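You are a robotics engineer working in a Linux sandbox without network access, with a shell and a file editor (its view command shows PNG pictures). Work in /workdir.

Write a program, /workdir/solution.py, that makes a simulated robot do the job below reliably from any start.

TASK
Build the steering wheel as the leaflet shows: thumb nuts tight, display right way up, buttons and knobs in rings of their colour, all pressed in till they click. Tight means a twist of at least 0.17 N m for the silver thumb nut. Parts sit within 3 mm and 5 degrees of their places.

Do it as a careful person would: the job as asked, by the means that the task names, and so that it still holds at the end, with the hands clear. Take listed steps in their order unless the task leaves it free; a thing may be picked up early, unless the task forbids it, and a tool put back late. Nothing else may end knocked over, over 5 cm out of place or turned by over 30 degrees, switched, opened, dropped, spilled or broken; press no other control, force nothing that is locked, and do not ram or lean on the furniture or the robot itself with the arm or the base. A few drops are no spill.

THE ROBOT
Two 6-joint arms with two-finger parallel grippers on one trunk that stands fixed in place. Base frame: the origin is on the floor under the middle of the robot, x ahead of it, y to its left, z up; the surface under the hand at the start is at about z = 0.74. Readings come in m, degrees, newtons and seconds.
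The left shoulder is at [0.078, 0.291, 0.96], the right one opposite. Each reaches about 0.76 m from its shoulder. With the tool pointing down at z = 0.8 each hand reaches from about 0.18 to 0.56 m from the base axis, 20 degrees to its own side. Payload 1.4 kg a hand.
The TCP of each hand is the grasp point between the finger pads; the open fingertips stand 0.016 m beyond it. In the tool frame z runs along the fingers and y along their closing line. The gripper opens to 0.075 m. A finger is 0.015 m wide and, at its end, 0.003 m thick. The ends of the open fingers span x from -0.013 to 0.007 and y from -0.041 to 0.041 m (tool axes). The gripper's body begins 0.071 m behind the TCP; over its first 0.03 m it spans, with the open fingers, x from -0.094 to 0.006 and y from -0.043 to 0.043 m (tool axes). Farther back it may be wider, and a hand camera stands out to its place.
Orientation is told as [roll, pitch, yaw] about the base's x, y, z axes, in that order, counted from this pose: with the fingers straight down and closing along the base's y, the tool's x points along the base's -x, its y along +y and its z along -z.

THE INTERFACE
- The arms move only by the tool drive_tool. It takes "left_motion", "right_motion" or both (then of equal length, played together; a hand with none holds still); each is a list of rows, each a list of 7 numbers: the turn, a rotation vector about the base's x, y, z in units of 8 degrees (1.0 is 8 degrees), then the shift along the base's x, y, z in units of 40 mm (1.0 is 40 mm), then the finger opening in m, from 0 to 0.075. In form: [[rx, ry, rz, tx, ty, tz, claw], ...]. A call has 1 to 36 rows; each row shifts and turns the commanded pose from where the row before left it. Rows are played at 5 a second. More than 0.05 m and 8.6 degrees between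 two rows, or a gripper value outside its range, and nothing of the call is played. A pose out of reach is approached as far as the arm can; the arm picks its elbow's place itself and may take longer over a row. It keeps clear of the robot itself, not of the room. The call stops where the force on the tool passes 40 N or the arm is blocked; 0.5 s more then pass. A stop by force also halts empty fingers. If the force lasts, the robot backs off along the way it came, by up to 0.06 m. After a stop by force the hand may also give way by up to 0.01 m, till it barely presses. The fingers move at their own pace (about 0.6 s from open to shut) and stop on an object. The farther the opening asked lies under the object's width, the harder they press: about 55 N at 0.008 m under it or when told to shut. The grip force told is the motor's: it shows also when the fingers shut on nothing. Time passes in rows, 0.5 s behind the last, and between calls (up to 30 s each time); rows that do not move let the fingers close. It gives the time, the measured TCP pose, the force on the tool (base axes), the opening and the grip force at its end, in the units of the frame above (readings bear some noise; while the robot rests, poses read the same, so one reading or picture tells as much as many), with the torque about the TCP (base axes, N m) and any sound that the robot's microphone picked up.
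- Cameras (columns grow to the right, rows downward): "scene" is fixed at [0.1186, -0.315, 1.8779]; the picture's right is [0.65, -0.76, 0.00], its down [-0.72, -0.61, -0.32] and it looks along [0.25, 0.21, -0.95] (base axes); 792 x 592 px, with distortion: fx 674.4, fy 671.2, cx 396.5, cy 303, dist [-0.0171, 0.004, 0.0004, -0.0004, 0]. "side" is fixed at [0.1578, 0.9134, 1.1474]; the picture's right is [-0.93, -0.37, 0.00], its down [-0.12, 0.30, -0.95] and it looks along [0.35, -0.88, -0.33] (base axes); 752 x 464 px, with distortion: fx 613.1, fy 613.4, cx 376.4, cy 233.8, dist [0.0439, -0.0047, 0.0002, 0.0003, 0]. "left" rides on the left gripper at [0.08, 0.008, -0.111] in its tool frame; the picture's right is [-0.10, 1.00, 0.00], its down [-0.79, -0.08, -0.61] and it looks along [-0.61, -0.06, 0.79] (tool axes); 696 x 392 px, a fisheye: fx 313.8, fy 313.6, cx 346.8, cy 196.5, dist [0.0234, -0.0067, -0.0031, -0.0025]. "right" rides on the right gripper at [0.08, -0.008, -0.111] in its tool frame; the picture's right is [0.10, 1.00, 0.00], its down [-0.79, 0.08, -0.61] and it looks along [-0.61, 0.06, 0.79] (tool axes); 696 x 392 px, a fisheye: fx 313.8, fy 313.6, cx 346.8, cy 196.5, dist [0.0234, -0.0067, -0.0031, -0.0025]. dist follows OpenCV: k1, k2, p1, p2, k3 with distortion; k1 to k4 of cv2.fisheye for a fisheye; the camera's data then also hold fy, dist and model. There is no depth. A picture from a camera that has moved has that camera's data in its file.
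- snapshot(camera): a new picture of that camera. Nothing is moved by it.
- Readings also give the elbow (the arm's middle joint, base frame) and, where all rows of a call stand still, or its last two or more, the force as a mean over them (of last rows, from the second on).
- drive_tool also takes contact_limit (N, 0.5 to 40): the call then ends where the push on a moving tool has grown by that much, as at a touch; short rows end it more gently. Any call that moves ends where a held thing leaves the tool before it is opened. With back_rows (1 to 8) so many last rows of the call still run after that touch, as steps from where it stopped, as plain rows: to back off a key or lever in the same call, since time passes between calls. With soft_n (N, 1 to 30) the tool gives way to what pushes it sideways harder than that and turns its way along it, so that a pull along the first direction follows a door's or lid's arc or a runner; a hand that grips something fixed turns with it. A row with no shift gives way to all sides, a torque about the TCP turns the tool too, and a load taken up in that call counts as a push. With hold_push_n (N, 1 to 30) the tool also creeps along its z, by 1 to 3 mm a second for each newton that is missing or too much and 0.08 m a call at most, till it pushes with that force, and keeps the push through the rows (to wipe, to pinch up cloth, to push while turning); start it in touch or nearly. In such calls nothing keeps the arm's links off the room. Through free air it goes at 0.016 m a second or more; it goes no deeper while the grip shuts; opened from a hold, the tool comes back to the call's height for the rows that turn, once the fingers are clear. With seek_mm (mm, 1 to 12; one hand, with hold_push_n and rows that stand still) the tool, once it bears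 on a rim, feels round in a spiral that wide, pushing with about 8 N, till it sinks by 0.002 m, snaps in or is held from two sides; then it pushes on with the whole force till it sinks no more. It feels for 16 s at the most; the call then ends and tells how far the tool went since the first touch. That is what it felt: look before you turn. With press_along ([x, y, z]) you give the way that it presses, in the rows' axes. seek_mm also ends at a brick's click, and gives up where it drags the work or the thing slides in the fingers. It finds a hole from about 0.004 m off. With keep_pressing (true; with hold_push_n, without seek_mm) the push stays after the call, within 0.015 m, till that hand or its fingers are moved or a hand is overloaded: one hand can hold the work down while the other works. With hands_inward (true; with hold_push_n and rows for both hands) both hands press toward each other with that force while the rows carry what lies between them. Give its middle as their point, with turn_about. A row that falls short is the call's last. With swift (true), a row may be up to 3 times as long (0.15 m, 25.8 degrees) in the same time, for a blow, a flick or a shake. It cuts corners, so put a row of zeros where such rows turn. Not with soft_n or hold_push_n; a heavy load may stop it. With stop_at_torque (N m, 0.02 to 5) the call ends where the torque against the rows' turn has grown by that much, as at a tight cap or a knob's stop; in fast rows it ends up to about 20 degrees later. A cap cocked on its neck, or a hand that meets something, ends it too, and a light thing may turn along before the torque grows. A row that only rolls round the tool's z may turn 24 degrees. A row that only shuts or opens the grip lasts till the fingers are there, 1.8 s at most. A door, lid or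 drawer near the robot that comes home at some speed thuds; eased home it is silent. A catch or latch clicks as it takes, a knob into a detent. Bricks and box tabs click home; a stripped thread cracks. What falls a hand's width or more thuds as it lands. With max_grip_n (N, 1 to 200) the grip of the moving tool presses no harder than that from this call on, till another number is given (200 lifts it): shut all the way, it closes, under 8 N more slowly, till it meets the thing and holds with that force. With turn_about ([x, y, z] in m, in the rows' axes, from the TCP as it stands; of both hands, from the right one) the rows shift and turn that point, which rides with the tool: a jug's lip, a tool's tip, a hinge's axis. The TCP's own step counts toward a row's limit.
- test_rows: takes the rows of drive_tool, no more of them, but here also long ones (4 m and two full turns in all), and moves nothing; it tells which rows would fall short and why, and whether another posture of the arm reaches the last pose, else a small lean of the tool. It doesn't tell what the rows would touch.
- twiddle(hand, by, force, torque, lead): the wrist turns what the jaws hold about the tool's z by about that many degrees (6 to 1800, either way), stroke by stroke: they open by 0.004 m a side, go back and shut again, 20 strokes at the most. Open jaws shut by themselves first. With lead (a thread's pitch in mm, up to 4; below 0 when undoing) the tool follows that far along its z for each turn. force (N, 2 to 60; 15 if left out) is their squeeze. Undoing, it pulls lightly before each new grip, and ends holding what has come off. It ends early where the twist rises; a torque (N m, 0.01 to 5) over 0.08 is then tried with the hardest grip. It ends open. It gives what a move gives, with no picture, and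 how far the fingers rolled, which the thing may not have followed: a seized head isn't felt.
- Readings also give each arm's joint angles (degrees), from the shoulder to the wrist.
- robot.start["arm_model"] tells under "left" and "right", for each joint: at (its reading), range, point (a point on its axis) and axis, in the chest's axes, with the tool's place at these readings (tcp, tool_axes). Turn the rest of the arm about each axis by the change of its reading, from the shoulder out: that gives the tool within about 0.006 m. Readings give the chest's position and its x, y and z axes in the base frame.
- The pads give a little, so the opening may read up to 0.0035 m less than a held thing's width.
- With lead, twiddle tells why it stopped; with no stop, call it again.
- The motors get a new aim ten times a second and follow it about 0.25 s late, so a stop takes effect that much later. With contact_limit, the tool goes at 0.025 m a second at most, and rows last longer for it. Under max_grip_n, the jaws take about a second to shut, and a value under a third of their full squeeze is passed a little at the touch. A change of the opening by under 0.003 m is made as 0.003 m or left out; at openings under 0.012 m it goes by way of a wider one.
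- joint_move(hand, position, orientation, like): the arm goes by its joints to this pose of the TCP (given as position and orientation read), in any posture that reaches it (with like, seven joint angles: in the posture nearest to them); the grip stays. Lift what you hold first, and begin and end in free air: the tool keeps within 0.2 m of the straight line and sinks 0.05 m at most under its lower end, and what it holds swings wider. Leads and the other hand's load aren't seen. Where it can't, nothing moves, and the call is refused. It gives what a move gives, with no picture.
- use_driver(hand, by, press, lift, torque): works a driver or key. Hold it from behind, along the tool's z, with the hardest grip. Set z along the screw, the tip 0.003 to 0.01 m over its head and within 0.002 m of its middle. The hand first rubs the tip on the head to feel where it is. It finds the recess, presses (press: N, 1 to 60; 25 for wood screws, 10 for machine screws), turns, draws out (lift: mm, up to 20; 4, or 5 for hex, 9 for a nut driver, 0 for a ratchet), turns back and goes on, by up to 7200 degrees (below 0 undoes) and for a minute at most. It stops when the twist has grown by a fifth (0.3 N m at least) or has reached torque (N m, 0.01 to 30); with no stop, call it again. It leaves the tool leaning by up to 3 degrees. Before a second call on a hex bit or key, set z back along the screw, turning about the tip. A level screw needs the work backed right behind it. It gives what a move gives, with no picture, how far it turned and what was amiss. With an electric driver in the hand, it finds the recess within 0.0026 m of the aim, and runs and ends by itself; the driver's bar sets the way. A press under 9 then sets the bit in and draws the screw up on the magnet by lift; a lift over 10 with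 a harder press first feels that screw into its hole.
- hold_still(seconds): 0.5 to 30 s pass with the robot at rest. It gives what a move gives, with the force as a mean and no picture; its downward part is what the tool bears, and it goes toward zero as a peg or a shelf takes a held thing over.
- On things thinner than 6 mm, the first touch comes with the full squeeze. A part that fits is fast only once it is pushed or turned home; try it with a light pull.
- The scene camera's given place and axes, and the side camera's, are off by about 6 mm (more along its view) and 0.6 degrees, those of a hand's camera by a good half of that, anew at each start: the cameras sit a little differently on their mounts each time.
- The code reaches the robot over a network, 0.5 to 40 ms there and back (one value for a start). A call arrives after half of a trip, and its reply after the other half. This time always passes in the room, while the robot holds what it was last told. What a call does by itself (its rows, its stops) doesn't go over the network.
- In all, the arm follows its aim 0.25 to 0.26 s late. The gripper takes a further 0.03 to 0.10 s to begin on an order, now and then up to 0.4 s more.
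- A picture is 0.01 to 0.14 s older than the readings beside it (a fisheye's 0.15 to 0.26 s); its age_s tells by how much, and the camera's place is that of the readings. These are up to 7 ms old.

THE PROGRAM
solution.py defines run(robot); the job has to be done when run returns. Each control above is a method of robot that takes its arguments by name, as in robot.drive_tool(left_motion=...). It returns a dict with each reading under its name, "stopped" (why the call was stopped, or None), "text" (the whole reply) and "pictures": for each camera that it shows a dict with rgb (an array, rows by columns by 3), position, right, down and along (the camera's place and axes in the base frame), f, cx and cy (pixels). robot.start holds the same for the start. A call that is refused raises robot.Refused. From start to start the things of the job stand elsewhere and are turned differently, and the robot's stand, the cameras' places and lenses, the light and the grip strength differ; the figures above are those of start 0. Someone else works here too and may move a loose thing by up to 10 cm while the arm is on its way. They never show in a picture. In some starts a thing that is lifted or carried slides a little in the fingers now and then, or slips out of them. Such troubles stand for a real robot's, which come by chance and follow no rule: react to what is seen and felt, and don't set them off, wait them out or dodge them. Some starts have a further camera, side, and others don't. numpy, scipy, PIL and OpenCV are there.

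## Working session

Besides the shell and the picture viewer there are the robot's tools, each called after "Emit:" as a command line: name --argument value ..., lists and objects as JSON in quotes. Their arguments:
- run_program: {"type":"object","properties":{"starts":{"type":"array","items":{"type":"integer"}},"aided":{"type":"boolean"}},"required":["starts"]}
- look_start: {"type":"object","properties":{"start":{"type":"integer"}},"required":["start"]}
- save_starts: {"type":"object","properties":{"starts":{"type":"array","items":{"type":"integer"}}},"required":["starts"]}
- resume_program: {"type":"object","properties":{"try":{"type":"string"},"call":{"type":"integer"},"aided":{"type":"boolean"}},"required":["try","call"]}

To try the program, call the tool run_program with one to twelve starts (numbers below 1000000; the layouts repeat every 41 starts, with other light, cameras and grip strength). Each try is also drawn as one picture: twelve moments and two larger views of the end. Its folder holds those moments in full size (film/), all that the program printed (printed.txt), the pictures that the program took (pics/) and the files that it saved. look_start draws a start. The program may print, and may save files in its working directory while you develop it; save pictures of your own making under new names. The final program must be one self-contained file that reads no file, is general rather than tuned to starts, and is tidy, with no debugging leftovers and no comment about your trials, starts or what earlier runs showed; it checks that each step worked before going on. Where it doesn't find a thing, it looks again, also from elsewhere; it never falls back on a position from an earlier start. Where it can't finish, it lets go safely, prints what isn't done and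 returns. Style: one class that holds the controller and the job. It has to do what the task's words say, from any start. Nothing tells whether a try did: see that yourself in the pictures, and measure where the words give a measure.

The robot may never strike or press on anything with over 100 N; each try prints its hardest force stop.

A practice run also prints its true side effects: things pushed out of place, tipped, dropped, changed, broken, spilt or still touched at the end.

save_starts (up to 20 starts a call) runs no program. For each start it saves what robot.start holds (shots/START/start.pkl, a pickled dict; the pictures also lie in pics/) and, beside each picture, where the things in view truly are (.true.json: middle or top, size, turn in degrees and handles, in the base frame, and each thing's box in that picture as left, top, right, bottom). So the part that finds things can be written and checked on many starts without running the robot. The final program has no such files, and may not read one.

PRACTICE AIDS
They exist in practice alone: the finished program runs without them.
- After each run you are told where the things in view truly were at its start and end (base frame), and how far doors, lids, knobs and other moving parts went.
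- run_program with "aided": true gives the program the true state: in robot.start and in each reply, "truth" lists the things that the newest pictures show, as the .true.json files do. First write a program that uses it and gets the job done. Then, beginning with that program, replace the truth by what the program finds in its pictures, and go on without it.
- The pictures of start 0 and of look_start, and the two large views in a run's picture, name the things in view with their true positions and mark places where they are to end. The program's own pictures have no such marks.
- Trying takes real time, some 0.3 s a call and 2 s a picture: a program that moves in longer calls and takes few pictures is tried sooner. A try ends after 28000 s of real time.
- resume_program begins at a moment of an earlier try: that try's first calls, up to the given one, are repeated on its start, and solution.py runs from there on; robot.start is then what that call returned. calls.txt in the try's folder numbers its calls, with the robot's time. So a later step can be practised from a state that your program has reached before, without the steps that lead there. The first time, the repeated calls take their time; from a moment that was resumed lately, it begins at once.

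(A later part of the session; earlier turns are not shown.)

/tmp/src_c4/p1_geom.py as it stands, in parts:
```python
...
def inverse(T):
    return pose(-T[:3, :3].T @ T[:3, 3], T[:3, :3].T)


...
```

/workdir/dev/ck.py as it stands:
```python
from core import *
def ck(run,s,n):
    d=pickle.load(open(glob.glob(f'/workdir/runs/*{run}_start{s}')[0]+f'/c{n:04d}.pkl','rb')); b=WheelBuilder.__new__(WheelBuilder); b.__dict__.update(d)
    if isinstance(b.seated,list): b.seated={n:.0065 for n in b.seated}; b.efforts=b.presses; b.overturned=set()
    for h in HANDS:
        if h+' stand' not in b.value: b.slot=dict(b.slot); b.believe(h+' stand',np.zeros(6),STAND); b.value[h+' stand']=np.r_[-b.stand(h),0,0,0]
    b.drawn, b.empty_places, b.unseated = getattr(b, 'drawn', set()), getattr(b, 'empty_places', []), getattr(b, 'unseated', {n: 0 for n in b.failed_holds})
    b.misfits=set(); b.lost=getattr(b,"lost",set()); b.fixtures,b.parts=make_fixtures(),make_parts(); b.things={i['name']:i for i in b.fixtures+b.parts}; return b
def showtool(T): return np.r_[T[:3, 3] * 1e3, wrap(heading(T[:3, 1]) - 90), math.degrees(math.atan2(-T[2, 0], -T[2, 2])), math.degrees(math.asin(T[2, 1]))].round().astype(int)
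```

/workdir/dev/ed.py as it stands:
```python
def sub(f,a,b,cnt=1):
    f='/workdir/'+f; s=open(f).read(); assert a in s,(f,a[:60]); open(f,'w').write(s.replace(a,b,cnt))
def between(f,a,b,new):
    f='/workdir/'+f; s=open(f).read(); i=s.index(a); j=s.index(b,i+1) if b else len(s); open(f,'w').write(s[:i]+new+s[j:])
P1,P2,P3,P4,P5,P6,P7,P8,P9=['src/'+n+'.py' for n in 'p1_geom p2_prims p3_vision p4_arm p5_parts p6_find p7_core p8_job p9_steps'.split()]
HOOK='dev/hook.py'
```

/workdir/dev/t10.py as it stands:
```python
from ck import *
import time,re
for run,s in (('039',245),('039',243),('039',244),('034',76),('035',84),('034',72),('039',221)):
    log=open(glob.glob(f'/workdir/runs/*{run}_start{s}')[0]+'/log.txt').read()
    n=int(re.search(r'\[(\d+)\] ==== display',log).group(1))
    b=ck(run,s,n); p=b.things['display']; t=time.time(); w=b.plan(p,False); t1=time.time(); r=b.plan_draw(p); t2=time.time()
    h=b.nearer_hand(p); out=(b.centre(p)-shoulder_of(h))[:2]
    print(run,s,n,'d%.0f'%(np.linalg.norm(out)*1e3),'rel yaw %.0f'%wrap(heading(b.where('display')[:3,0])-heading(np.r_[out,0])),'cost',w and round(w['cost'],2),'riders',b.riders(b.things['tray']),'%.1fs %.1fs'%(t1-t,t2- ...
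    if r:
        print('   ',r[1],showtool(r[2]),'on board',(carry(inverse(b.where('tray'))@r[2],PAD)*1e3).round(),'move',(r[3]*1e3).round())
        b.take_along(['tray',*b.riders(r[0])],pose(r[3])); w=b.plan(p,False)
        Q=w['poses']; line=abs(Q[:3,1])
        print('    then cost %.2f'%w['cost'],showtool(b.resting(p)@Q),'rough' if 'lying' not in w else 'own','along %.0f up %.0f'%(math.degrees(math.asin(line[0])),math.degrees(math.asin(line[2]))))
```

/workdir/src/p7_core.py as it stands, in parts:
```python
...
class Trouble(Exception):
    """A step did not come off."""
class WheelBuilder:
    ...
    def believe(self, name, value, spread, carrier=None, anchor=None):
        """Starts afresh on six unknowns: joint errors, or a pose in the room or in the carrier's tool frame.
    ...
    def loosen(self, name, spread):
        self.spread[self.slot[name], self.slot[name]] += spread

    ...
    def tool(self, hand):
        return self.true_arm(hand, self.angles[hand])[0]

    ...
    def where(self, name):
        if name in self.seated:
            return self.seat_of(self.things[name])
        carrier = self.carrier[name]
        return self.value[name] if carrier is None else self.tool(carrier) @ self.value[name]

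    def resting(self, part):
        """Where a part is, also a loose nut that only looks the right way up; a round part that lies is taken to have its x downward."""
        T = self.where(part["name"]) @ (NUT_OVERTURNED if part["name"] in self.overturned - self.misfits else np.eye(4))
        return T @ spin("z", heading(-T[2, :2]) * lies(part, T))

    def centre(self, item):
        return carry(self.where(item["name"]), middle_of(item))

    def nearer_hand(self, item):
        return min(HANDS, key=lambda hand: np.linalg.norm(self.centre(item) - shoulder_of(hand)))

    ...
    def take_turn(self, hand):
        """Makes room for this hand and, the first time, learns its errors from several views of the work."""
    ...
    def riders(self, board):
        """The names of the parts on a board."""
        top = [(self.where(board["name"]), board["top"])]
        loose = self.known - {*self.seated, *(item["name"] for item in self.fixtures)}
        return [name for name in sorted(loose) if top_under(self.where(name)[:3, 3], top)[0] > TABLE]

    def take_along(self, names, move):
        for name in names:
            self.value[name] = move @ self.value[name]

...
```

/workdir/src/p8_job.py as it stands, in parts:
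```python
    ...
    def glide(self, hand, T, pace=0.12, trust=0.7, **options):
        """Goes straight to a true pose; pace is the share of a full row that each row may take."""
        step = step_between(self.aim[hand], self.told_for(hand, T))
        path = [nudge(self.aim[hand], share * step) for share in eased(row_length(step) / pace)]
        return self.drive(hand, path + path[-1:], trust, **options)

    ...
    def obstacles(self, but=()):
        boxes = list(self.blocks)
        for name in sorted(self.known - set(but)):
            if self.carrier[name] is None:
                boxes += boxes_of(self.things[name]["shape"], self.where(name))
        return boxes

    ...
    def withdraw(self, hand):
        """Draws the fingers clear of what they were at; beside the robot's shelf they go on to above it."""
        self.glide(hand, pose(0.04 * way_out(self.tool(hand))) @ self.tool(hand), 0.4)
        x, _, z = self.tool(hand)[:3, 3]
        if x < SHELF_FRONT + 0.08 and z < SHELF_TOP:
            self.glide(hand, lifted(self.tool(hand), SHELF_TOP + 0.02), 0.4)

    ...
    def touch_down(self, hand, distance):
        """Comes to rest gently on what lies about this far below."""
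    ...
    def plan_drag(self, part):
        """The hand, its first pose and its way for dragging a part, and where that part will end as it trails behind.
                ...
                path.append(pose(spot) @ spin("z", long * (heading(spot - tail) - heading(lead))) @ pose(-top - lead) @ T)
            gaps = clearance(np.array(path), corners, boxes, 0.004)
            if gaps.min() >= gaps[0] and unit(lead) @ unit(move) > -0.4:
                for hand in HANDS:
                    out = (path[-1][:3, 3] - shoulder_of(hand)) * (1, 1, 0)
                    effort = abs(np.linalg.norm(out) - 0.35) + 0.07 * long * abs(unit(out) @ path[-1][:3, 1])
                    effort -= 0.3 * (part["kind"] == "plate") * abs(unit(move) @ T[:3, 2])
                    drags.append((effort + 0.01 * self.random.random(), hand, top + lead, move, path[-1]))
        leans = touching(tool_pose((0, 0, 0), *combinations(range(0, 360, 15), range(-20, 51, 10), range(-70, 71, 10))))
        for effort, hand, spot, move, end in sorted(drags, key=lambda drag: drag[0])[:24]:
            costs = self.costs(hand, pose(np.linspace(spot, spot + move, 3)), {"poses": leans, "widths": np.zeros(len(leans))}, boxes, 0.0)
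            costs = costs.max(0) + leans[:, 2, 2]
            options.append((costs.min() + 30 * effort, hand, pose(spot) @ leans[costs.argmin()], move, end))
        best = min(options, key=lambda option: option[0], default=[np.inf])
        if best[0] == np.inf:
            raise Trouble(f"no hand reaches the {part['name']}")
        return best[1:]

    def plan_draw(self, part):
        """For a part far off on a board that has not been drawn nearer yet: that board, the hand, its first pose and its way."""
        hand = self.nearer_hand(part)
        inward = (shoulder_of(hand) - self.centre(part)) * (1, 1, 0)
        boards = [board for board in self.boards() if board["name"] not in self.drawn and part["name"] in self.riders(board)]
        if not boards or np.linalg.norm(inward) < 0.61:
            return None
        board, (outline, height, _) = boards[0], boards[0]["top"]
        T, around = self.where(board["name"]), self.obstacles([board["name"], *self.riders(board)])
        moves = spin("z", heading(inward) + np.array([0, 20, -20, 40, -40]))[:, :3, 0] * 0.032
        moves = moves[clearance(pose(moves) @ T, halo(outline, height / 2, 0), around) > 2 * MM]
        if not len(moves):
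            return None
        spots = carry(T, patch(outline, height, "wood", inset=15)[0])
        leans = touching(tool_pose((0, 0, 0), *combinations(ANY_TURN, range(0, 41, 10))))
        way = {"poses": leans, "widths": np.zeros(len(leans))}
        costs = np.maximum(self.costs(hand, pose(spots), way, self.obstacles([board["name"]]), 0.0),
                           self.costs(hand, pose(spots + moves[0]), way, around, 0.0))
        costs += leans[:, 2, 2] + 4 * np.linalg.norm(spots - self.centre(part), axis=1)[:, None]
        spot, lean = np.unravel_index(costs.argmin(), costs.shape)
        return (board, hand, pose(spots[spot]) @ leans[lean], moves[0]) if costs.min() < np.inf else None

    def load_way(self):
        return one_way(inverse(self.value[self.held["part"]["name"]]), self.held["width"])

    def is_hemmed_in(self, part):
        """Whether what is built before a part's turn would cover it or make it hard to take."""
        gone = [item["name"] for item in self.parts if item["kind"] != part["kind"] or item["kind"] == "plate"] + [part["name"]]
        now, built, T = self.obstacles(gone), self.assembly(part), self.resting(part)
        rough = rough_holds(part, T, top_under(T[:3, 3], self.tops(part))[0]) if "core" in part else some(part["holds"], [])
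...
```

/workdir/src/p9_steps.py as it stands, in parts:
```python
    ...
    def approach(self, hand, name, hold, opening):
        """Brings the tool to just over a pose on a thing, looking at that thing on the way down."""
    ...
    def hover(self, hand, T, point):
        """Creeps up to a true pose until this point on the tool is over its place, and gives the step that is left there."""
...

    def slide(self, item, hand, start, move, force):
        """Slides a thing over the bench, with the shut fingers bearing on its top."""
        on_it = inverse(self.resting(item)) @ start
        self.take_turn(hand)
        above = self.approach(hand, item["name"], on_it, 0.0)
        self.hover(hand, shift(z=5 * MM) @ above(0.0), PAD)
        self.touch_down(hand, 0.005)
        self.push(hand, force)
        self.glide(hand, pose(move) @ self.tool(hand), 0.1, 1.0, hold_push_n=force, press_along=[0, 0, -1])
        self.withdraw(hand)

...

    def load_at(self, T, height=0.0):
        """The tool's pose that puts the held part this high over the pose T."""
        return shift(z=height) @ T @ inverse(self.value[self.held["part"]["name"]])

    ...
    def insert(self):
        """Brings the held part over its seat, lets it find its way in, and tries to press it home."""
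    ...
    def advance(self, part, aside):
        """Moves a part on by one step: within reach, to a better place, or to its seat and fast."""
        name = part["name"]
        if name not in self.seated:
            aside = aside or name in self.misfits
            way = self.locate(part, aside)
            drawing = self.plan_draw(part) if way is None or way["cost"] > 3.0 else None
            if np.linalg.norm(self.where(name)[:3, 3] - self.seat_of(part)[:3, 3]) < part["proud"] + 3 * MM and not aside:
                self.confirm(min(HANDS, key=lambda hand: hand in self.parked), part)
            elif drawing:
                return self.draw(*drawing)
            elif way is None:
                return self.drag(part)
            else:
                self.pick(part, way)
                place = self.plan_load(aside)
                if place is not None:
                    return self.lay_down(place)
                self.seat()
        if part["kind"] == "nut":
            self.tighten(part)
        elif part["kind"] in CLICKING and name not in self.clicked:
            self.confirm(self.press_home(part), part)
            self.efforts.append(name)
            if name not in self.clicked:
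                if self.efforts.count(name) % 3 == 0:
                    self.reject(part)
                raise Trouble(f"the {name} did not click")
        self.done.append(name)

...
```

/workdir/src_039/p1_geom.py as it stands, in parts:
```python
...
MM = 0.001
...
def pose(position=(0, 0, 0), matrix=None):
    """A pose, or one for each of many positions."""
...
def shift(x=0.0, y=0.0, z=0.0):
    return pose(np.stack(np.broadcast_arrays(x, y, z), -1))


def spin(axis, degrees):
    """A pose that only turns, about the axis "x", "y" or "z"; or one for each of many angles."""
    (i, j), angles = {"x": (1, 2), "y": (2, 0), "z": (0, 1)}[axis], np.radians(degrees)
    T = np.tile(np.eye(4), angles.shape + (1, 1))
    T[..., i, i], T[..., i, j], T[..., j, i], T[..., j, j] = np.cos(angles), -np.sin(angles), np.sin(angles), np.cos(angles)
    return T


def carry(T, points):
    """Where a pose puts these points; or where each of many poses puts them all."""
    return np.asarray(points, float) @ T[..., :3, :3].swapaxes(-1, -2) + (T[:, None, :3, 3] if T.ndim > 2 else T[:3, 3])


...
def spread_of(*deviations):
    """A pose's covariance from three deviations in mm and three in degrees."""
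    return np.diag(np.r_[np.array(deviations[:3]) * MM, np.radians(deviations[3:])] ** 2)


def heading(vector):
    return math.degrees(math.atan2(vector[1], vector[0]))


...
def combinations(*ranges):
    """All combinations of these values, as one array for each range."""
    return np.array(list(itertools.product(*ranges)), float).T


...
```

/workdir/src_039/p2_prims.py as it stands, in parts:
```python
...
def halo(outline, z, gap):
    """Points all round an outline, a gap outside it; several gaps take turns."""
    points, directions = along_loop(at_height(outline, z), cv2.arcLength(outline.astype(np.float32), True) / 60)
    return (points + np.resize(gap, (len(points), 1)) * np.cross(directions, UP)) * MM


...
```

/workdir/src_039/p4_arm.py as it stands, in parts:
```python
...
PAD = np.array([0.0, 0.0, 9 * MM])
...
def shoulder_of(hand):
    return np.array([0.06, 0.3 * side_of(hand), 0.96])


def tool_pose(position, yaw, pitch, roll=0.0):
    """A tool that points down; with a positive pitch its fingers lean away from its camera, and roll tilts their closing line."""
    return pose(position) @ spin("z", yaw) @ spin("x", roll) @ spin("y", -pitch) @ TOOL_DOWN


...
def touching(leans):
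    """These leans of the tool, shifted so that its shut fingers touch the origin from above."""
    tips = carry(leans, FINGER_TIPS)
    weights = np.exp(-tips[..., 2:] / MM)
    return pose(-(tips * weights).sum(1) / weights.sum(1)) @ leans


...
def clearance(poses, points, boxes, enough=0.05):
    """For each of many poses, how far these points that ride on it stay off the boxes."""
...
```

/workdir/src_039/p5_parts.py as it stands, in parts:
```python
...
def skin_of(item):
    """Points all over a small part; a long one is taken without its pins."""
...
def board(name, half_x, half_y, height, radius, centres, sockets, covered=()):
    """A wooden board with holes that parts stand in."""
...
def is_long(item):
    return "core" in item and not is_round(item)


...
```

```bash
cd /workdir; for s in 117 120 121 122 161 163; do echo "== $s"; grep "====\|TROUBLE\|plan ->\|plan_dra\|TRAY\|plan_load" runs/040_start$s/log.txt | sed 's/  */ /g' | awk '/TRAY/{f=1} f' | cut -c1-170; done
```

```text
== 117
[3] TRAY [ 631.1 -318.9 740. -63.9 0. ] display [ 687.4 -358.1 752. -63.3 0. ]
[3] ==== display aside t7
[3] plan -> right cost 2.56 tool [ 683 -354 773 -55 44 8] rel pitch 45 w46.5 relay
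[24] plan -> right cost 3.19 tool [ 690 -345 773 -55 48 10] rel pitch 49 w46.7 relay
[24] plan_draw -> tray right tool [ 642 -348 768 0 30 0] move [-31.8 3.1 0. ] board [ 644.7 -321.4 739.9 -63.4 0.1]
[38] TRAY [ 613. -318.2 739.9 -63.4 0.1] display [ 669.6 -358.1 751.9 -63. 0.2]
[38] ==== display aside t92
[38] plan -> right cost 2.88 tool [ 665 -355 773 -55 40 8] rel pitch 41 w46.5 relay
[44] plan -> right cost 3.26 tool [ 695 -359 773 -55 48 10] rel pitch 49 w46.7 relay
[44] plan_draw -> None
[57] plan_load -> sqTrue w45.2 place [454 198 748 0 0] tool [447 195 771 8 48 10]
[67] TRAY [ 642.5 -323.7 739.8 -63.5 0.2] display [453.9 197.8 747.8 0. 0.1]
== 120
[40] TRAY [ 656.8 -448.9 739.8 -92.6 0.1] display [ 685.9 -510.3 752. -92.6 0. ]
[40] ==== display aside t101
[40] plan -> right cost 6.30 tool [ 681 -505 773 -66 49 12] rel pitch 50 w53.0 ROUGH -26 12
[46] plan -> right cost 6.15 tool [ 682 -505 773 -66 49 12] rel pitch 50 w53.0 ROUGH -26 12
[46] plan_draw -> tray right tool [ 616 -495 768 -15 30 0] move [-30.3 10.2 0. ] board [ 656.7 -449. 739.6 -92.6 0.1]
[60] TRAY [ 626.3 -438.8 739.6 -92.6 0.1] display [ 656.3 -500.4 752. -92.4 0.1]
[60] ==== display aside t134
[60] plan -> right cost 4.44 tool [ 653 -494 773 -78 49 12] rel pitch 50 w47.8 ROUGH -14 12
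[66] plan -> right cost 6.26 tool [ 680 -506 773 -66 49 12] rel pitch 50 w53.0 ROUGH -26 12
[66] plan_draw -> None
[77] TROUBLE in pick the fingers did not shut on the display
[78] TRAY [ 654.2 -449.1 739.8 -92.8 0.2] display [ 684.3 -510.8 751.8 -92.6 0.2]
[78] ==== display aside t161
[78] plan -> right cost 7.09 tool [ 680 -506 773 -66 49 12] rel pitch 50 w53.0 ROUGH -26 12
[88] plan -> right cost 6.28 tool [ 699 -487 773 -60 49 12] rel pitch 50 w50.9 ROUGH -22 12
[88] plan_draw -> None
[99] TROUBLE in pick the fingers did not shut on the display
[100] TRAY [ 662.2 -455.1 739.9 -82.3 0.2] display [ 705. -509. 752.2 -82.6 0.3]
[100] ==== display aside t201
[100] plan -> right cost 6.85 tool [ 698 -487 773 -60 49 12] rel pitch 50 w50.9 ROUGH -22 12
[105] plan -> None
[105] plan_draw -> None
[105] plan_drag -> right tool [ 730 -460 780 60 10 -50] move [-70. 0. 0.] from [ 753 -492 752 -65 0] to [ 695 -476 752 -22 0]
[120] TRAY [ 693.8 -451.2 740.1 -65.7 0.4] display [ 695.1 -475.8 752.2 -22.1 0. ]
== 121
[59] TRAY [ 651.8 -311.7 740. -72.9 0. ] display [ 701.7 -359.4 752. -72.6 0. ]
[59] ==== display aside t136
[59] plan -> right cost 4.74 tool [ 688 -331 773 -65 48 14] rel pitch 50 w47.5 relay
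[65] plan -> right cost 4.82 tool [ 690 -331 773 -64 48 14] rel pitch 50 w47.5 relay
[65] plan_draw -> tray right tool [ 647 -338 768 0 30 0] move [-31. -8.1 0. ] board [ 653.8 -311.7 739.8 -72.6 0.1]
[79] TRAY [ 623. -319.8 739.8 -72.5 0.1] display [ 672.2 -367.9 751.9 -72.2 0.1]
[79] ==== display aside t174
[79] plan -> right cost 3.59 tool [ 667 -365 774 -64 40 12] rel pitch 41 w46.9 relay
[85] plan -> right cost 5.26 tool [ 697 -361 773 -54 44 12] rel pitch 45 w49.0 ROUGH -18 12
[85] plan_draw -> None
[98] plan_load -> sqTrue w45.1 place [ 454 -234 748 -60 0] tool [ 449 -233 772 -50 45 12]
[108] TRAY [ 650.8 -316.4 739.8 -71.6 0.1] display [ 454.4 -233.5 748.6 -60.1 0.3]
== 122
[39] TRAY [ 674.4 -360. 739.8 -88.8 0.1] display [ 707.9 -418.9 752. -88.4 0. ]
[39] ==== display aside t101
[39] plan -> right cost 5.53 tool [ 703 -414 773 -66 49 12] rel pitch 50 w50.9 ROUGH -22 12
[45] plan -> right cost 5.68 tool [ 705 -415 774 -66 44 12] rel pitch 45 w50.9 ROUGH -22 12
[45] plan_draw -> tray right tool [ 662 -408 768 -15 30 0] move [-31.5 5.9 0. ] board [ 674.9 -360.4 739.7 -88.7 0.2]
[62] TRAY [ 643.7 -354.8 739.7 -88.7 0.2] display [ 677.8 -414.5 751.8 -88.4 0.1]
[62] ==== display aside t138
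[62] plan -> right cost 3.37 tool [ 674 -408 773 -80 48 12] rel pitch 49 w46.9 relay
[67] plan -> right cost 5.75 tool [ 702 -419 773 -66 44 12] rel pitch 45 w50.9 ROUGH -22 12
[67] plan_draw -> None
[78] TROUBLE in pick the fingers did not shut on the display
[79] TRAY [ 672.5 -364.2 739.7 -89.3 0.3] display [ 706.7 -424.1 751.7 -89.1 0.2]
[79] ==== display aside t166
[79] plan -> right cost 6.56 tool [ 702 -419 774 -66 44 12] rel pitch 45 w51.0 ROUGH -22 12
[84] plan -> right cost 5.99 tool [ 745 -390 773 -48 49 12] rel pitch 50 w50.7 ROUGH -21 12
[84] plan_draw -> None
[95] TROUBLE in pick the fingers did not shut on the display
[96] TRAY [ 705.5 -364.5 740.2 -70.5 0.2] display [ 759.1 -410. 752.2 -70.3 0.1]
[96] ==== display aside t194
[96] plan -> right cost 7.65 tool [ 747 -394 774 -42 49 12] rel pitch 50 w54.1 ROUGH -28 12
[101] plan -> None
[101] plan_draw -> None
[101] plan_drag -> right tool [ 751 -384 783 -90 20 40] move [-67.6 -18.1 0. ] from [ 774 -408 752 -64 0] to [ 719 -406 752 -13 0]
[116] TRAY [ 713.4 -365.2 740.4 -64.3 0.4] display [ 719.2 -406.1 752.5 -13. 0.1]
== 161
[76] TRAY [ 654.8 -445.8 739.8 -92.6 0.1] display [ 683.3 -506.9 752. -93. 0. ]
[76] ==== display aside t172
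[76] plan -> right cost 6.36 tool [ 679 -502 773 -66 49 12] rel pitch 50 w53.1 ROUGH -26 12
[81] plan -> right cost 6.08 tool [ 680 -502 773 -66 49 12] rel pitch 50 w53.0 ROUGH -26 12
[81] plan_draw -> tray right tool [ 614 -492 768 -15 30 0] move [-30.4 10.1 0. ] board [ 654.9 -445.9 739.7 -92.5 0.1]
[97] TRAY [ 624.5 -435.9 739.6 -92.5 0.1] display [ 654.6 -497.3 752. -92.3 0.1]
[97] ==== display aside t207
[97] plan -> right cost 4.43 tool [ 651 -492 773 -78 44 12] rel pitch 45 w47.6 ROUGH -14 12
[102] plan -> right cost 6.34 tool [ 677 -504 773 -66 49 12] rel pitch 50 w53.0 ROUGH -26 12
[102] plan_draw -> None
[113] TROUBLE in pick the fingers did not shut on the display
[114] TRAY [ 651.7 -446.8 739.6 -93.1 0.2] display [ 681.7 -508.6 751.7 -92.9 0.2]
[114] ==== display aside t234
[114] plan -> right cost 7.12 tool [ 679 -485 773 -72 49 12] rel pitch 50 w50.0 ROUGH -20 12
[125] plan -> right cost 6.43 tool [ 696 -487 774 -60 49 12] rel pitch 50 w51.2 ROUGH -24 12
[125] plan_draw -> None
[136] TROUBLE in pick the fingers did not shut on the display
[137] TRAY [ 661.1 -451.8 740.2 -84.4 0.2] display [ 702.2 -507.5 752.1 -84.6 0.4]
[137] ==== display aside t272
[137] plan -> right cost 7.11 tool [ 695 -487 774 -60 49 12] rel pitch 50 w51.3 ROUGH -24 12
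[143] plan -> None
[143] plan_draw -> None
[143] plan_drag -> right tool [ 730 -465 780 -90 10 50] move [-67.6 -18.1 0. ] from [ 754 -488 752 -67 0] to [ 701 -486 752 -15 0]
[159] TRAY [ 695.8 -444.4 740.2 -68. 0.4] display [ 700.6 -485.6 752.3 -14.8 0.1]
== 163
[41] TRAY [ 675.4 -363.3 739.7 -88.5 0.2] display [ 709. -422.2 752. -88.2 0. ]
[41] ==== display aside t102
[41] plan -> right cost 5.49 tool [ 704 -417 773 -66 49 12] rel pitch 50 w50.8 ROUGH -22 12
[47] plan -> right cost 5.67 tool [ 705 -418 773 -66 49 12] rel pitch 50 w50.8 ROUGH -22 12
[47] plan_draw -> tray right tool [ 662 -411 768 -15 30 0] move [-31.4 6. 0. ] board [ 675.4 -363.7 739.6 -88.6 0.2]
[61] TRAY [ 644.3 -357.9 739.6 -88.5 0.2] display [ 678.8 -417.5 751.6 -88.1 0.1]
[61] ==== display aside t136
[61] plan -> right cost 3.39 tool [ 675 -411 773 -80 48 12] rel pitch 49 w46.9 relay
[66] plan -> right cost 5.64 tool [ 702 -421 773 -66 44 12] rel pitch 45 w50.9 ROUGH -22 12
[66] plan_draw -> None
[77] TROUBLE in pick the fingers did not shut on the display
[78] TRAY [ 672.5 -366.8 739.6 -89. 0.3] display [ 707.1 -426.6 751.5 -88.8 0.2]
[78] ==== display aside t163
[78] plan -> right cost 6.46 tool [ 703 -422 773 -66 44 12] rel pitch 45 w50.9 ROUGH -22 12
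[90] TROUBLE in inspect the display is not where it was
[91] TRAY [ 682.2 -373.3 740.1 -80.9 0.1] display [ 707.2 -426.6 751.5 -88.8 0.1]
[91] ==== display aside t190
[136] plan -> right cost 5.50 tool [ 722 -418 772 -54 49 8] rel pitch 49 w55.5 ROUGH -26 8
[140] plan -> right cost 5.75 tool [ 718 -408 771 -54 49 8] rel pitch 49 w55.5 ROUGH -26 8
[140] plan_draw -> None
[151] TROUBLE in pick the fingers did not shut on the display
[155] TRAY [ 690.1 -379.5 740. -70.4 0. ] display [ 742.7 -424.7 752.1 -70.3 0.1]
```

```bash
cd /workdir; dev/L 040 122 45 84 200; dev/M 040 122 71 73 80 121:89 121:91 121:96 raw=1 crop=150,60,550,392 cols=3 w=450 2>&1 | tail -1; ls runs/040_start122/s00[4-8]* runs/040_start121/s00[89]* | tr '\n' ' '
```

```text
[45] see r tray ok 0.88 n231 [2.1 0.7 0.8 -0.1 -0.2 0.3] sd [3.1 3.7 3.8 0.3 0.6 0.5] 
[45] see r display ok 0.98 n179 [0.1 -0.9 0. 0.3 -0.1 0.3] sd [0.7 0.5 0.5 0.3 0.2 0.5] | true [704 -425 756] y-88 t0 bel-true [5.1 4.8 -0.3] y-88 t0
[45] plan -> right cost 5.68 tool [705 -415 774 -66 44 12] rel pitch 45 w50.9 ROUGH -22 12
[45] plan_draw -> tray right tool [662 -408 768 -15 30 0] move [-31.5 5.9 0.] board [674.9 -360.4 739.7 -88.7 0.2]
[45] draw 
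[46] d r n1 t114 [649 -395 852 -24 30 0] e49 F [-0.6 -0.1 -0.] tz 0.03 w0.0 g36 
[47] d r n5 t115 [661 -407 818 -16 30 0] e46 F [-3.6 1.1 -0.3] tz -0.04 w0.0 g35 
[49] see r tray ok 0.84/0.84 n261 [0.5 -3.4 -1. -0. 0. -0.1] sd [2.3 2.8 2.9 0.3 0.4 0.4] 
[50] d r n8 t120 [660 -408 791 -15 30 0] e49 {'contact_limit': 15} F [-2.3 0.9 -0.3] tz -0.02 w0.0 g36 
[52] see r tray ok 0.86 n328 [-0. -0.3 -0.1 -0.1 0.2 0.] sd [1.6 2.1 2.2 0.2 0.3 0.3] 
[53] d r n5 t123 [662 -408 781 -15 30 0] e49 {'contact_limit': 15} F [-3.5 0.2 1.7] tz -0.04 w0.0 g36 
[54] d r n7 t124 [663 -408 773 -15 30 0] e49 {'contact_limit': 15} F [-2. 1.1 0.2] tz -0.01 w0.0 g35 
[55] d r n3 t126 [665 -410 774 -15 30 0] e48 {'contact_limit': 15} F [0.9 0. 0.1] tz 0.01 w0.0 g36 
[56] d r n4 t127 [661 -407 770 -15 30 0] e50 {'contact_limit': 15} F [3.6 -0.9 0.5] tz -0.02 w0.0 g36 
[57] d r n4 t128 [662 -408 772 -15 30 0] e50 {'contact_limit': 15} F [-1.9 0.9 -0.5] tz 0.02 w0.0 g35 
[58] d r n5 t130 [661 -408 767 -15 30 0] e50 {'hold_push_n': 3} F [-1.5 0.1 4.1] tz 0.01 w0.0 g35 
[59] d r n6 t132 [662 -408 769 -15 30 0] e50 {'hold_push_n': 3} F [-2. 0.8 5.5] tz 0.0 w0.0 g36 
[60] d r n6 t133 [661 -408 765 -15 30 0] e50 {'hold_push_n': 14} F [-5.4 1.2 12.3] tz 0.0 w0.0 g35 
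[61] d r n11 t136 [655 -408 764 -15 36 0] e68 {'hold_push_n': 14} F [-0.8 0.1 13.9] tz -0.01 w0.0 g35 
[62] d r n6 t138 [631 -404 778 -15 30 0] e67 F [0.3 0.4 -1.5] tz -0.01 w0.0 g36 
[62] TRAY [643.7 -354.8 739.7 -88.7 0.2] display [677.8 -414.5 751.8 -88.4 0.1]
[62] ==== display aside t138
[62] plan -> right cost 3.37 tool [674 -408 773 -80 48 12] rel pitch 49 w46.9 relay
[63] d r n9 t141 [610 -436 845 18 28 0] e56 F [0.2 0.2 -0.3] tz -0.01 w74.9 g0 
[64] see r tray ok WIDE 0.29/0.69 n261 [28.7 -9.4 1.5 -0.1 -0.3 -0.2] sd [8.8 9.1 4.3 0.4 0.7 4.] 
[64] spot r display 0.99 p1.00 e0.99 r-1 [705 -421 752 -89 0] | true [703 -425 756] y-89 t0 bel-true [2.2 3.7 -0.3] y-89 t0
[65] d r n10 t147 [640 -393 852 -25 28 0] e50 F [0.8 -0.7 0.6] tz 0.03 w74.9 g0 
[67] see r tray ok 0.87 n223 [3.9 1.1 -0.6 -0.2 -0.2 -0.2] sd [3.6 4.4 4.3 0.4 0.6 0.6] 
[67] see r display ok 0.98 n173 [0.1 -1.1 -0. 0.3 -0. 0.3] sd [0.9 0.6 0.5 0.3 0.2 0.5] | true [703 -425 756] y-89 t0 bel-true [3.1 0.8 -0.2] y-89 t0
[67] plan -> right cost 5.75 tool [702 -419 773 -66 44 12] rel pitch 45 w50.9 ROUGH -22 12
[67] plan_draw -> None
[68] d r n1 t151 [638 -397 853 -25 29 0] e50 F [0.2 -0.5 0.3] tz 0.03 w61.9 g0 
[69] d r n10 t153 [691 -423 817 -66 43 12] e47 F [-3.8 0.2 0.] tz -0.03 w61.9 g0 
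[71] see r display ok 0.97 n258 [2.8 0.1 0.8 -0.2 -0.6 -0.3] sd [3.2 4.3 4.5 0.4 0.7 0.6] | true [703 -425 756] y-89 t0 bel-true [3.4 1. -0.3] y-89 t0
[72] d r n7 t157 [695 -421 795 -66 43 12] e46 {'contact_limit': 15} F [-4.2 0.3 0.7] tz 0.04 w61.9 g0 
[74] see r display ok 0.90 n268 [1.1 -0.1 -0.2 -0.2 -0.1 -0.1] sd [1.6 2.1 2.4 0.2 0.4 0.3] | true [703 -425 756] y-89 t0 bel-true [3.7 0.9 -0.3] y-89 t0
[75] d r n5 t160 [699 -420 785 -66 44 12] e45 {'contact_limit': 15} F [-3.5 0.2 1.4] tz 0.01 w61.9 g0 
[76] d r n6 t162 [705 -420 775 -66 45 12] e42 {'contact_limit': 15} F [1.5 0.6 1.4] tz 0.04 w61.7 g0 
[77] d r n1 t163 [702 -424 775 -67 45 12] e43 F [-2.5 -0.2 2.6] tz -0.03 w0.0 g38 
[78] d r n1 t164 [701 -424 774 -67 45 11] e43 F [-4.5 -0.7 0.5] tz 0.01 w61.9 g0 
[78] TROUBLE in pick the fingers did not shut on the display
[78] recover 
[79] d r n6 t166 [695 -426 807 -67 45 12] e46 F [3.6 1. -1.] tz 0.02 w61.9 g0 
[79] TRAY [672.5 -364.2 739.7 -89.3 0.3] display [706.7 -424.1 751.7 -89.1 0.2]
[79] ==== display aside t166
[79] plan -> right cost 6.56 tool [702 -419 774 -66 44 12] rel pitch 45 w51.0 ROUGH -22 12
[80] d r n14 t169 [641 -430 850 3 30 0] e48 F [3.9 -1.6 -0.1] tz -0.02 w74.9 g0 
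[82] see r tray NO 0.11/0.15 n296 [2.2 -1.2 2.7 -1.1 -0.5 0.8] sd [3.7 4.8 4.5 0.4 0.7 0.6] 
[82] spot r tray 0.73 p0.82 e0.78 r0 [705 -366 740 -70 0] 
[82] spot r display 1.00 p1.01 e0.99 r-1 [759 -411 752 -70 0] | true [752 -410 756] y-70 t0 bel-true [7.3 -1.1 0.2] y-70 t0
[83] d r n6 t175 [679 -401 837 -8 39 0] e58 F [3.1 -1.4 -0.5] tz 0.0 w74.9 g0 
[84] see r tray ok 0.87 n245 [-0.3 2.3 1.1 -0.3 -0.1 0.] sd [2.8 3.9 3.8 0.3 0.5 0.5] 
[84] see r display ok 0.97 n181 [-0.9 -0.4 0.4 0.2 -0.2 0.1] sd [0.9 0.6 0.6 0.3 0.2 0.6] | true [752 -410 756] y-70 t0 bel-true [5.6 0.2 0.3] y-70 t0
[84] see r display ok 0.98 n181 [-0.4 -0. 0.2 0.1 -0.1 0.1] sd [0.7 0.3 0.4 0.2 0.2 0.4] | true [752 -410 756] y-70 t0 bel-true [5.1 0. 0.4] y-70 t0
[84] plan -> right cost 5.99 tool [745 -390 773 -48 49 12] rel pitch 50 w50.7 ROUGH -21 12
[84] plan_draw -> None
ValueError: 73 is not in list
runs/040_start121/s0082.pkl runs/040_start121/s0085.pkl runs/040_start121/s0089.pkl runs/040_start121/s0092.pkl runs/040_start121/s0098.pkl runs/040_start122/s0042.pkl runs/040_start122/s0045.pkl runs/040_start122/s0049.pkl runs/040_start122/s0052.pkl runs/040_start122/s0064.pkl runs/040_start122/s0067.pkl runs/040_start122/s0071.pkl runs/040_start122/s0074.pkl runs/040_start122/s0082.pkl runs/040_start122/s0084.pkl runs/040_start122/s0088.pkl 
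```

```bash
cd /workdir; cat > /tmp/e2.py <<'E'
import sys; sys.path.insert(0,'dev')
from ed import *
between(P8,'''        leans = touching(tool_pose((0, 0, 0), *combinations(range(0, 360, 15), range(-20, 51, 10), range(-70, 71, 10))))''','''    def load_way(self):''','''        for effort, hand, spot, move, end in sorted(drags, key=lambda drag: drag[0])[:24]:
            cost, start = self.plan_stroke(hand, spot, move, boxes)
            options.append((cost + 30 * effort, hand, start, move, end))
        best = min(options, key=lambda option: option[0], default=[np.inf])
        if best[0] == np.inf:
            raise Trouble(f"no hand reaches the {part['name']}")
        return best[1:]

    def plan_stroke(self, hand, spot, move, boxes):
        """What it costs to move the shut fingertips this way from a spot, and the tool's pose there."""
        leans = touching(tool_pose((0, 0, 0), *combinations(range(0, 360, 15), range(-20, 51, 10), range(-70, 71, 10))))
        way = {"poses": leans, "widths": np.zeros(len(leans))}
        costs = self.costs(hand, pose(np.linspace(spot, spot + move, 3)), way, boxes, 0.0).max(0) + leans[:, 2, 2]
        return costs.min(), pose(spot) @ leans[costs.argmin()]

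    def plan_draw(self, part):
        """For a long part that stands far off on a board: that board, and the hand, its first pose and its way for drawing both nearer.
        The fingers hook over the part's far edge, as nearly behind the board's middle as they can."""
        hand = self.nearer_hand(part)
        outward = (self.centre(part) - shoulder_of(hand)) * (1, 1, 0)
        boards = [board for board in self.boards() if board["name"] not in self.drawn and part["name"] in self.riders(board)]
        if not boards or not is_long(part) or np.linalg.norm(outward) < 0.61:
            return None
        board, (outline, height, _) = boards[0], boards[0]["top"]
        T, around = self.where(board["name"]), self.obstacles([board["name"], *self.riders(board)])
        moves = spin("z", heading(outward) + np.array([0, 20, -20]))[:, :3, 0] * -0.038
        moves = moves[clearance(pose(moves) @ T, halo(outline, height / 2, 0), around) > 2 * MM]
        frame = pose(T[:3, 3]) @ spin("z", heading(outward))
        x, y, z = carry(inverse(frame) @ self.where(part["name"]), skin_of(part)).T
        lane = np.clip(0.0, *np.percentile(y, (22, 78)))
        spot = carry(frame, (x[abs(y - lane) < 4 * MM].max() + 0.01, lane, z.max()))
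        for move in moves:
            cost, start = self.plan_stroke(hand, spot, move, self.obstacles([part["name"]]))
            if cost < np.inf:
                return board, hand, start, move
        return None

''')
between(P9,'''    def slide(self, item''','''    def load_at(self''','''    def bear_on(self, part, hand, start, depth):
        """Brings the shut fingers to this pose over a part, and lets them down on it."""
        on_it = inverse(self.resting(part)) @ start
        self.take_turn(hand)
        above = self.approach(hand, part["name"], on_it, 0.0)
        self.hover(hand, shift(z=5 * MM) @ above(0.0), PAD)
        self.touch_down(hand, depth)

    def drag(self, part):
        """Draws a part that no hand can take into easier reach, with the shut fingers on its top."""
        hand, start, move, end = self.plan_drag(part)
        self.bear_on(part, hand, start, 0.005)
        self.glide(hand, pose(1.15 * move) @ self.tool(hand), 0.1, 1.0, hold_push_n=5, press_along=[0, 0, -1])
        self.withdraw(hand)
        self.believe(part["name"], end, spread_of(20, 20, 3, 5, 5, 20))

    def draw(self, part, board, hand, start, move):
        """Draws a board a little nearer by a part that stands in it; the second stroke makes up for the arm's give."""
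        self.drawn.add(board["name"])
        self.bear_on(part, hand, start, 0.012)
        end = pose(move) @ self.tool(hand)
        for _ in range(2):
            self.glide(hand, pose(np.r_[end[:2, 3], self.tool(hand)[2, 3]], self.tool(hand)[:3, :3]), 0.1, 1.0, hold_push_n=4, press_along=[0, 0, -1])
        self.withdraw(hand)
        self.take_along([board["name"], *self.riders(board)], pose(move))
        self.loosen(board["name"], spread_of(8, 8, 0, 0, 0, 4))

''')
sub(P9,'''way["cost"] > 3.0 else None''','''way["cost"] > 4.0 else None''')
sub(P9,'''self.draw(*drawing)''','''self.draw(part, *drawing)''')
E
python /tmp/e2.py; cd dev; python t10.py
```

```text
039 245 997 d654 rel yaw -77 cost 5.22 riders ['display'] 0.3s 0.1s
    right [ 730 -402  782   75    0  -40] on board [40. 62. 36.] move [-37.   7.  -0.]
    then cost 2.80 [ 663 -412  775  -80   40   12] own along 8 up 12
039 243 951 d652 rel yaw -75 cost 5.94 riders ['display'] 0.2s 0.1s
    right [ 706 -493  782 -120    0   40] on board [50. 59. 36.] move [-36.  12.  -0.]
    then cost 3.87 [ 643 -488  774  -85   40   14] own along 8 up 14
039 244 993 d642 rel yaw -67 cost 5.27 riders ['display', 'left grip'] 0.3s 0.1s
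    right [ 720 -352  781 -105    0   40] on board [57. 63. 35.] move [-37.  -9.  -0.]
    then cost 3.49 [ 656 -360  774  -65   40   10] own along 8 up 10
034 76 479 d648 rel yaw -58 cost 3.55 riders ['display'] 2.0s 0.1s
    right [ 727 -345  782   75   10  -40] on board [54. 64. 35.] move [-38.   4.  -0.]
    then cost 2.84 [ 666 -356  769  -60   44    4] rough along 3 up 4
035 84 1100 d585 rel yaw -100 cost 3.17 riders ['display'] 2.2s 0.0s
034 72 881 d587 rel yaw -67 cost 2.05 riders ['display'] 1.8s 0.0s
039 221 941 d547 rel yaw -88 cost 2.74 riders ['display'] 1.9s 0.0s
```

```bash
cd /workdir; ls; ls runs | tail -20; du -sh /workdir; wc -l src/*.py
```

```text
build.py
dev
pics
runs
shots
solution.py
src
src_027
src_029
src_033
src_034
src_035
src_035b
src_039
start0
v
037_start92
038_start92
039_start217
039_start218
039_start219
039_start220
039_start221
039_start222
039_start223
039_start224
039_start225
039_start243
039_start244
039_start245
040_start117
040_start120
040_start121
040_start122
040_start161
040_start163
5.6G	/workdir
    82 src/p1_geom.py
    87 src/p2_prims.py
   179 src/p3_vision.py
   176 src/p4_arm.py
   398 src/p5_parts.py
   215 src/p6_find.py
   476 src/p7_core.py
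   358 src/p8_job.py
   498 src/p9_steps.py
  2469 total
```

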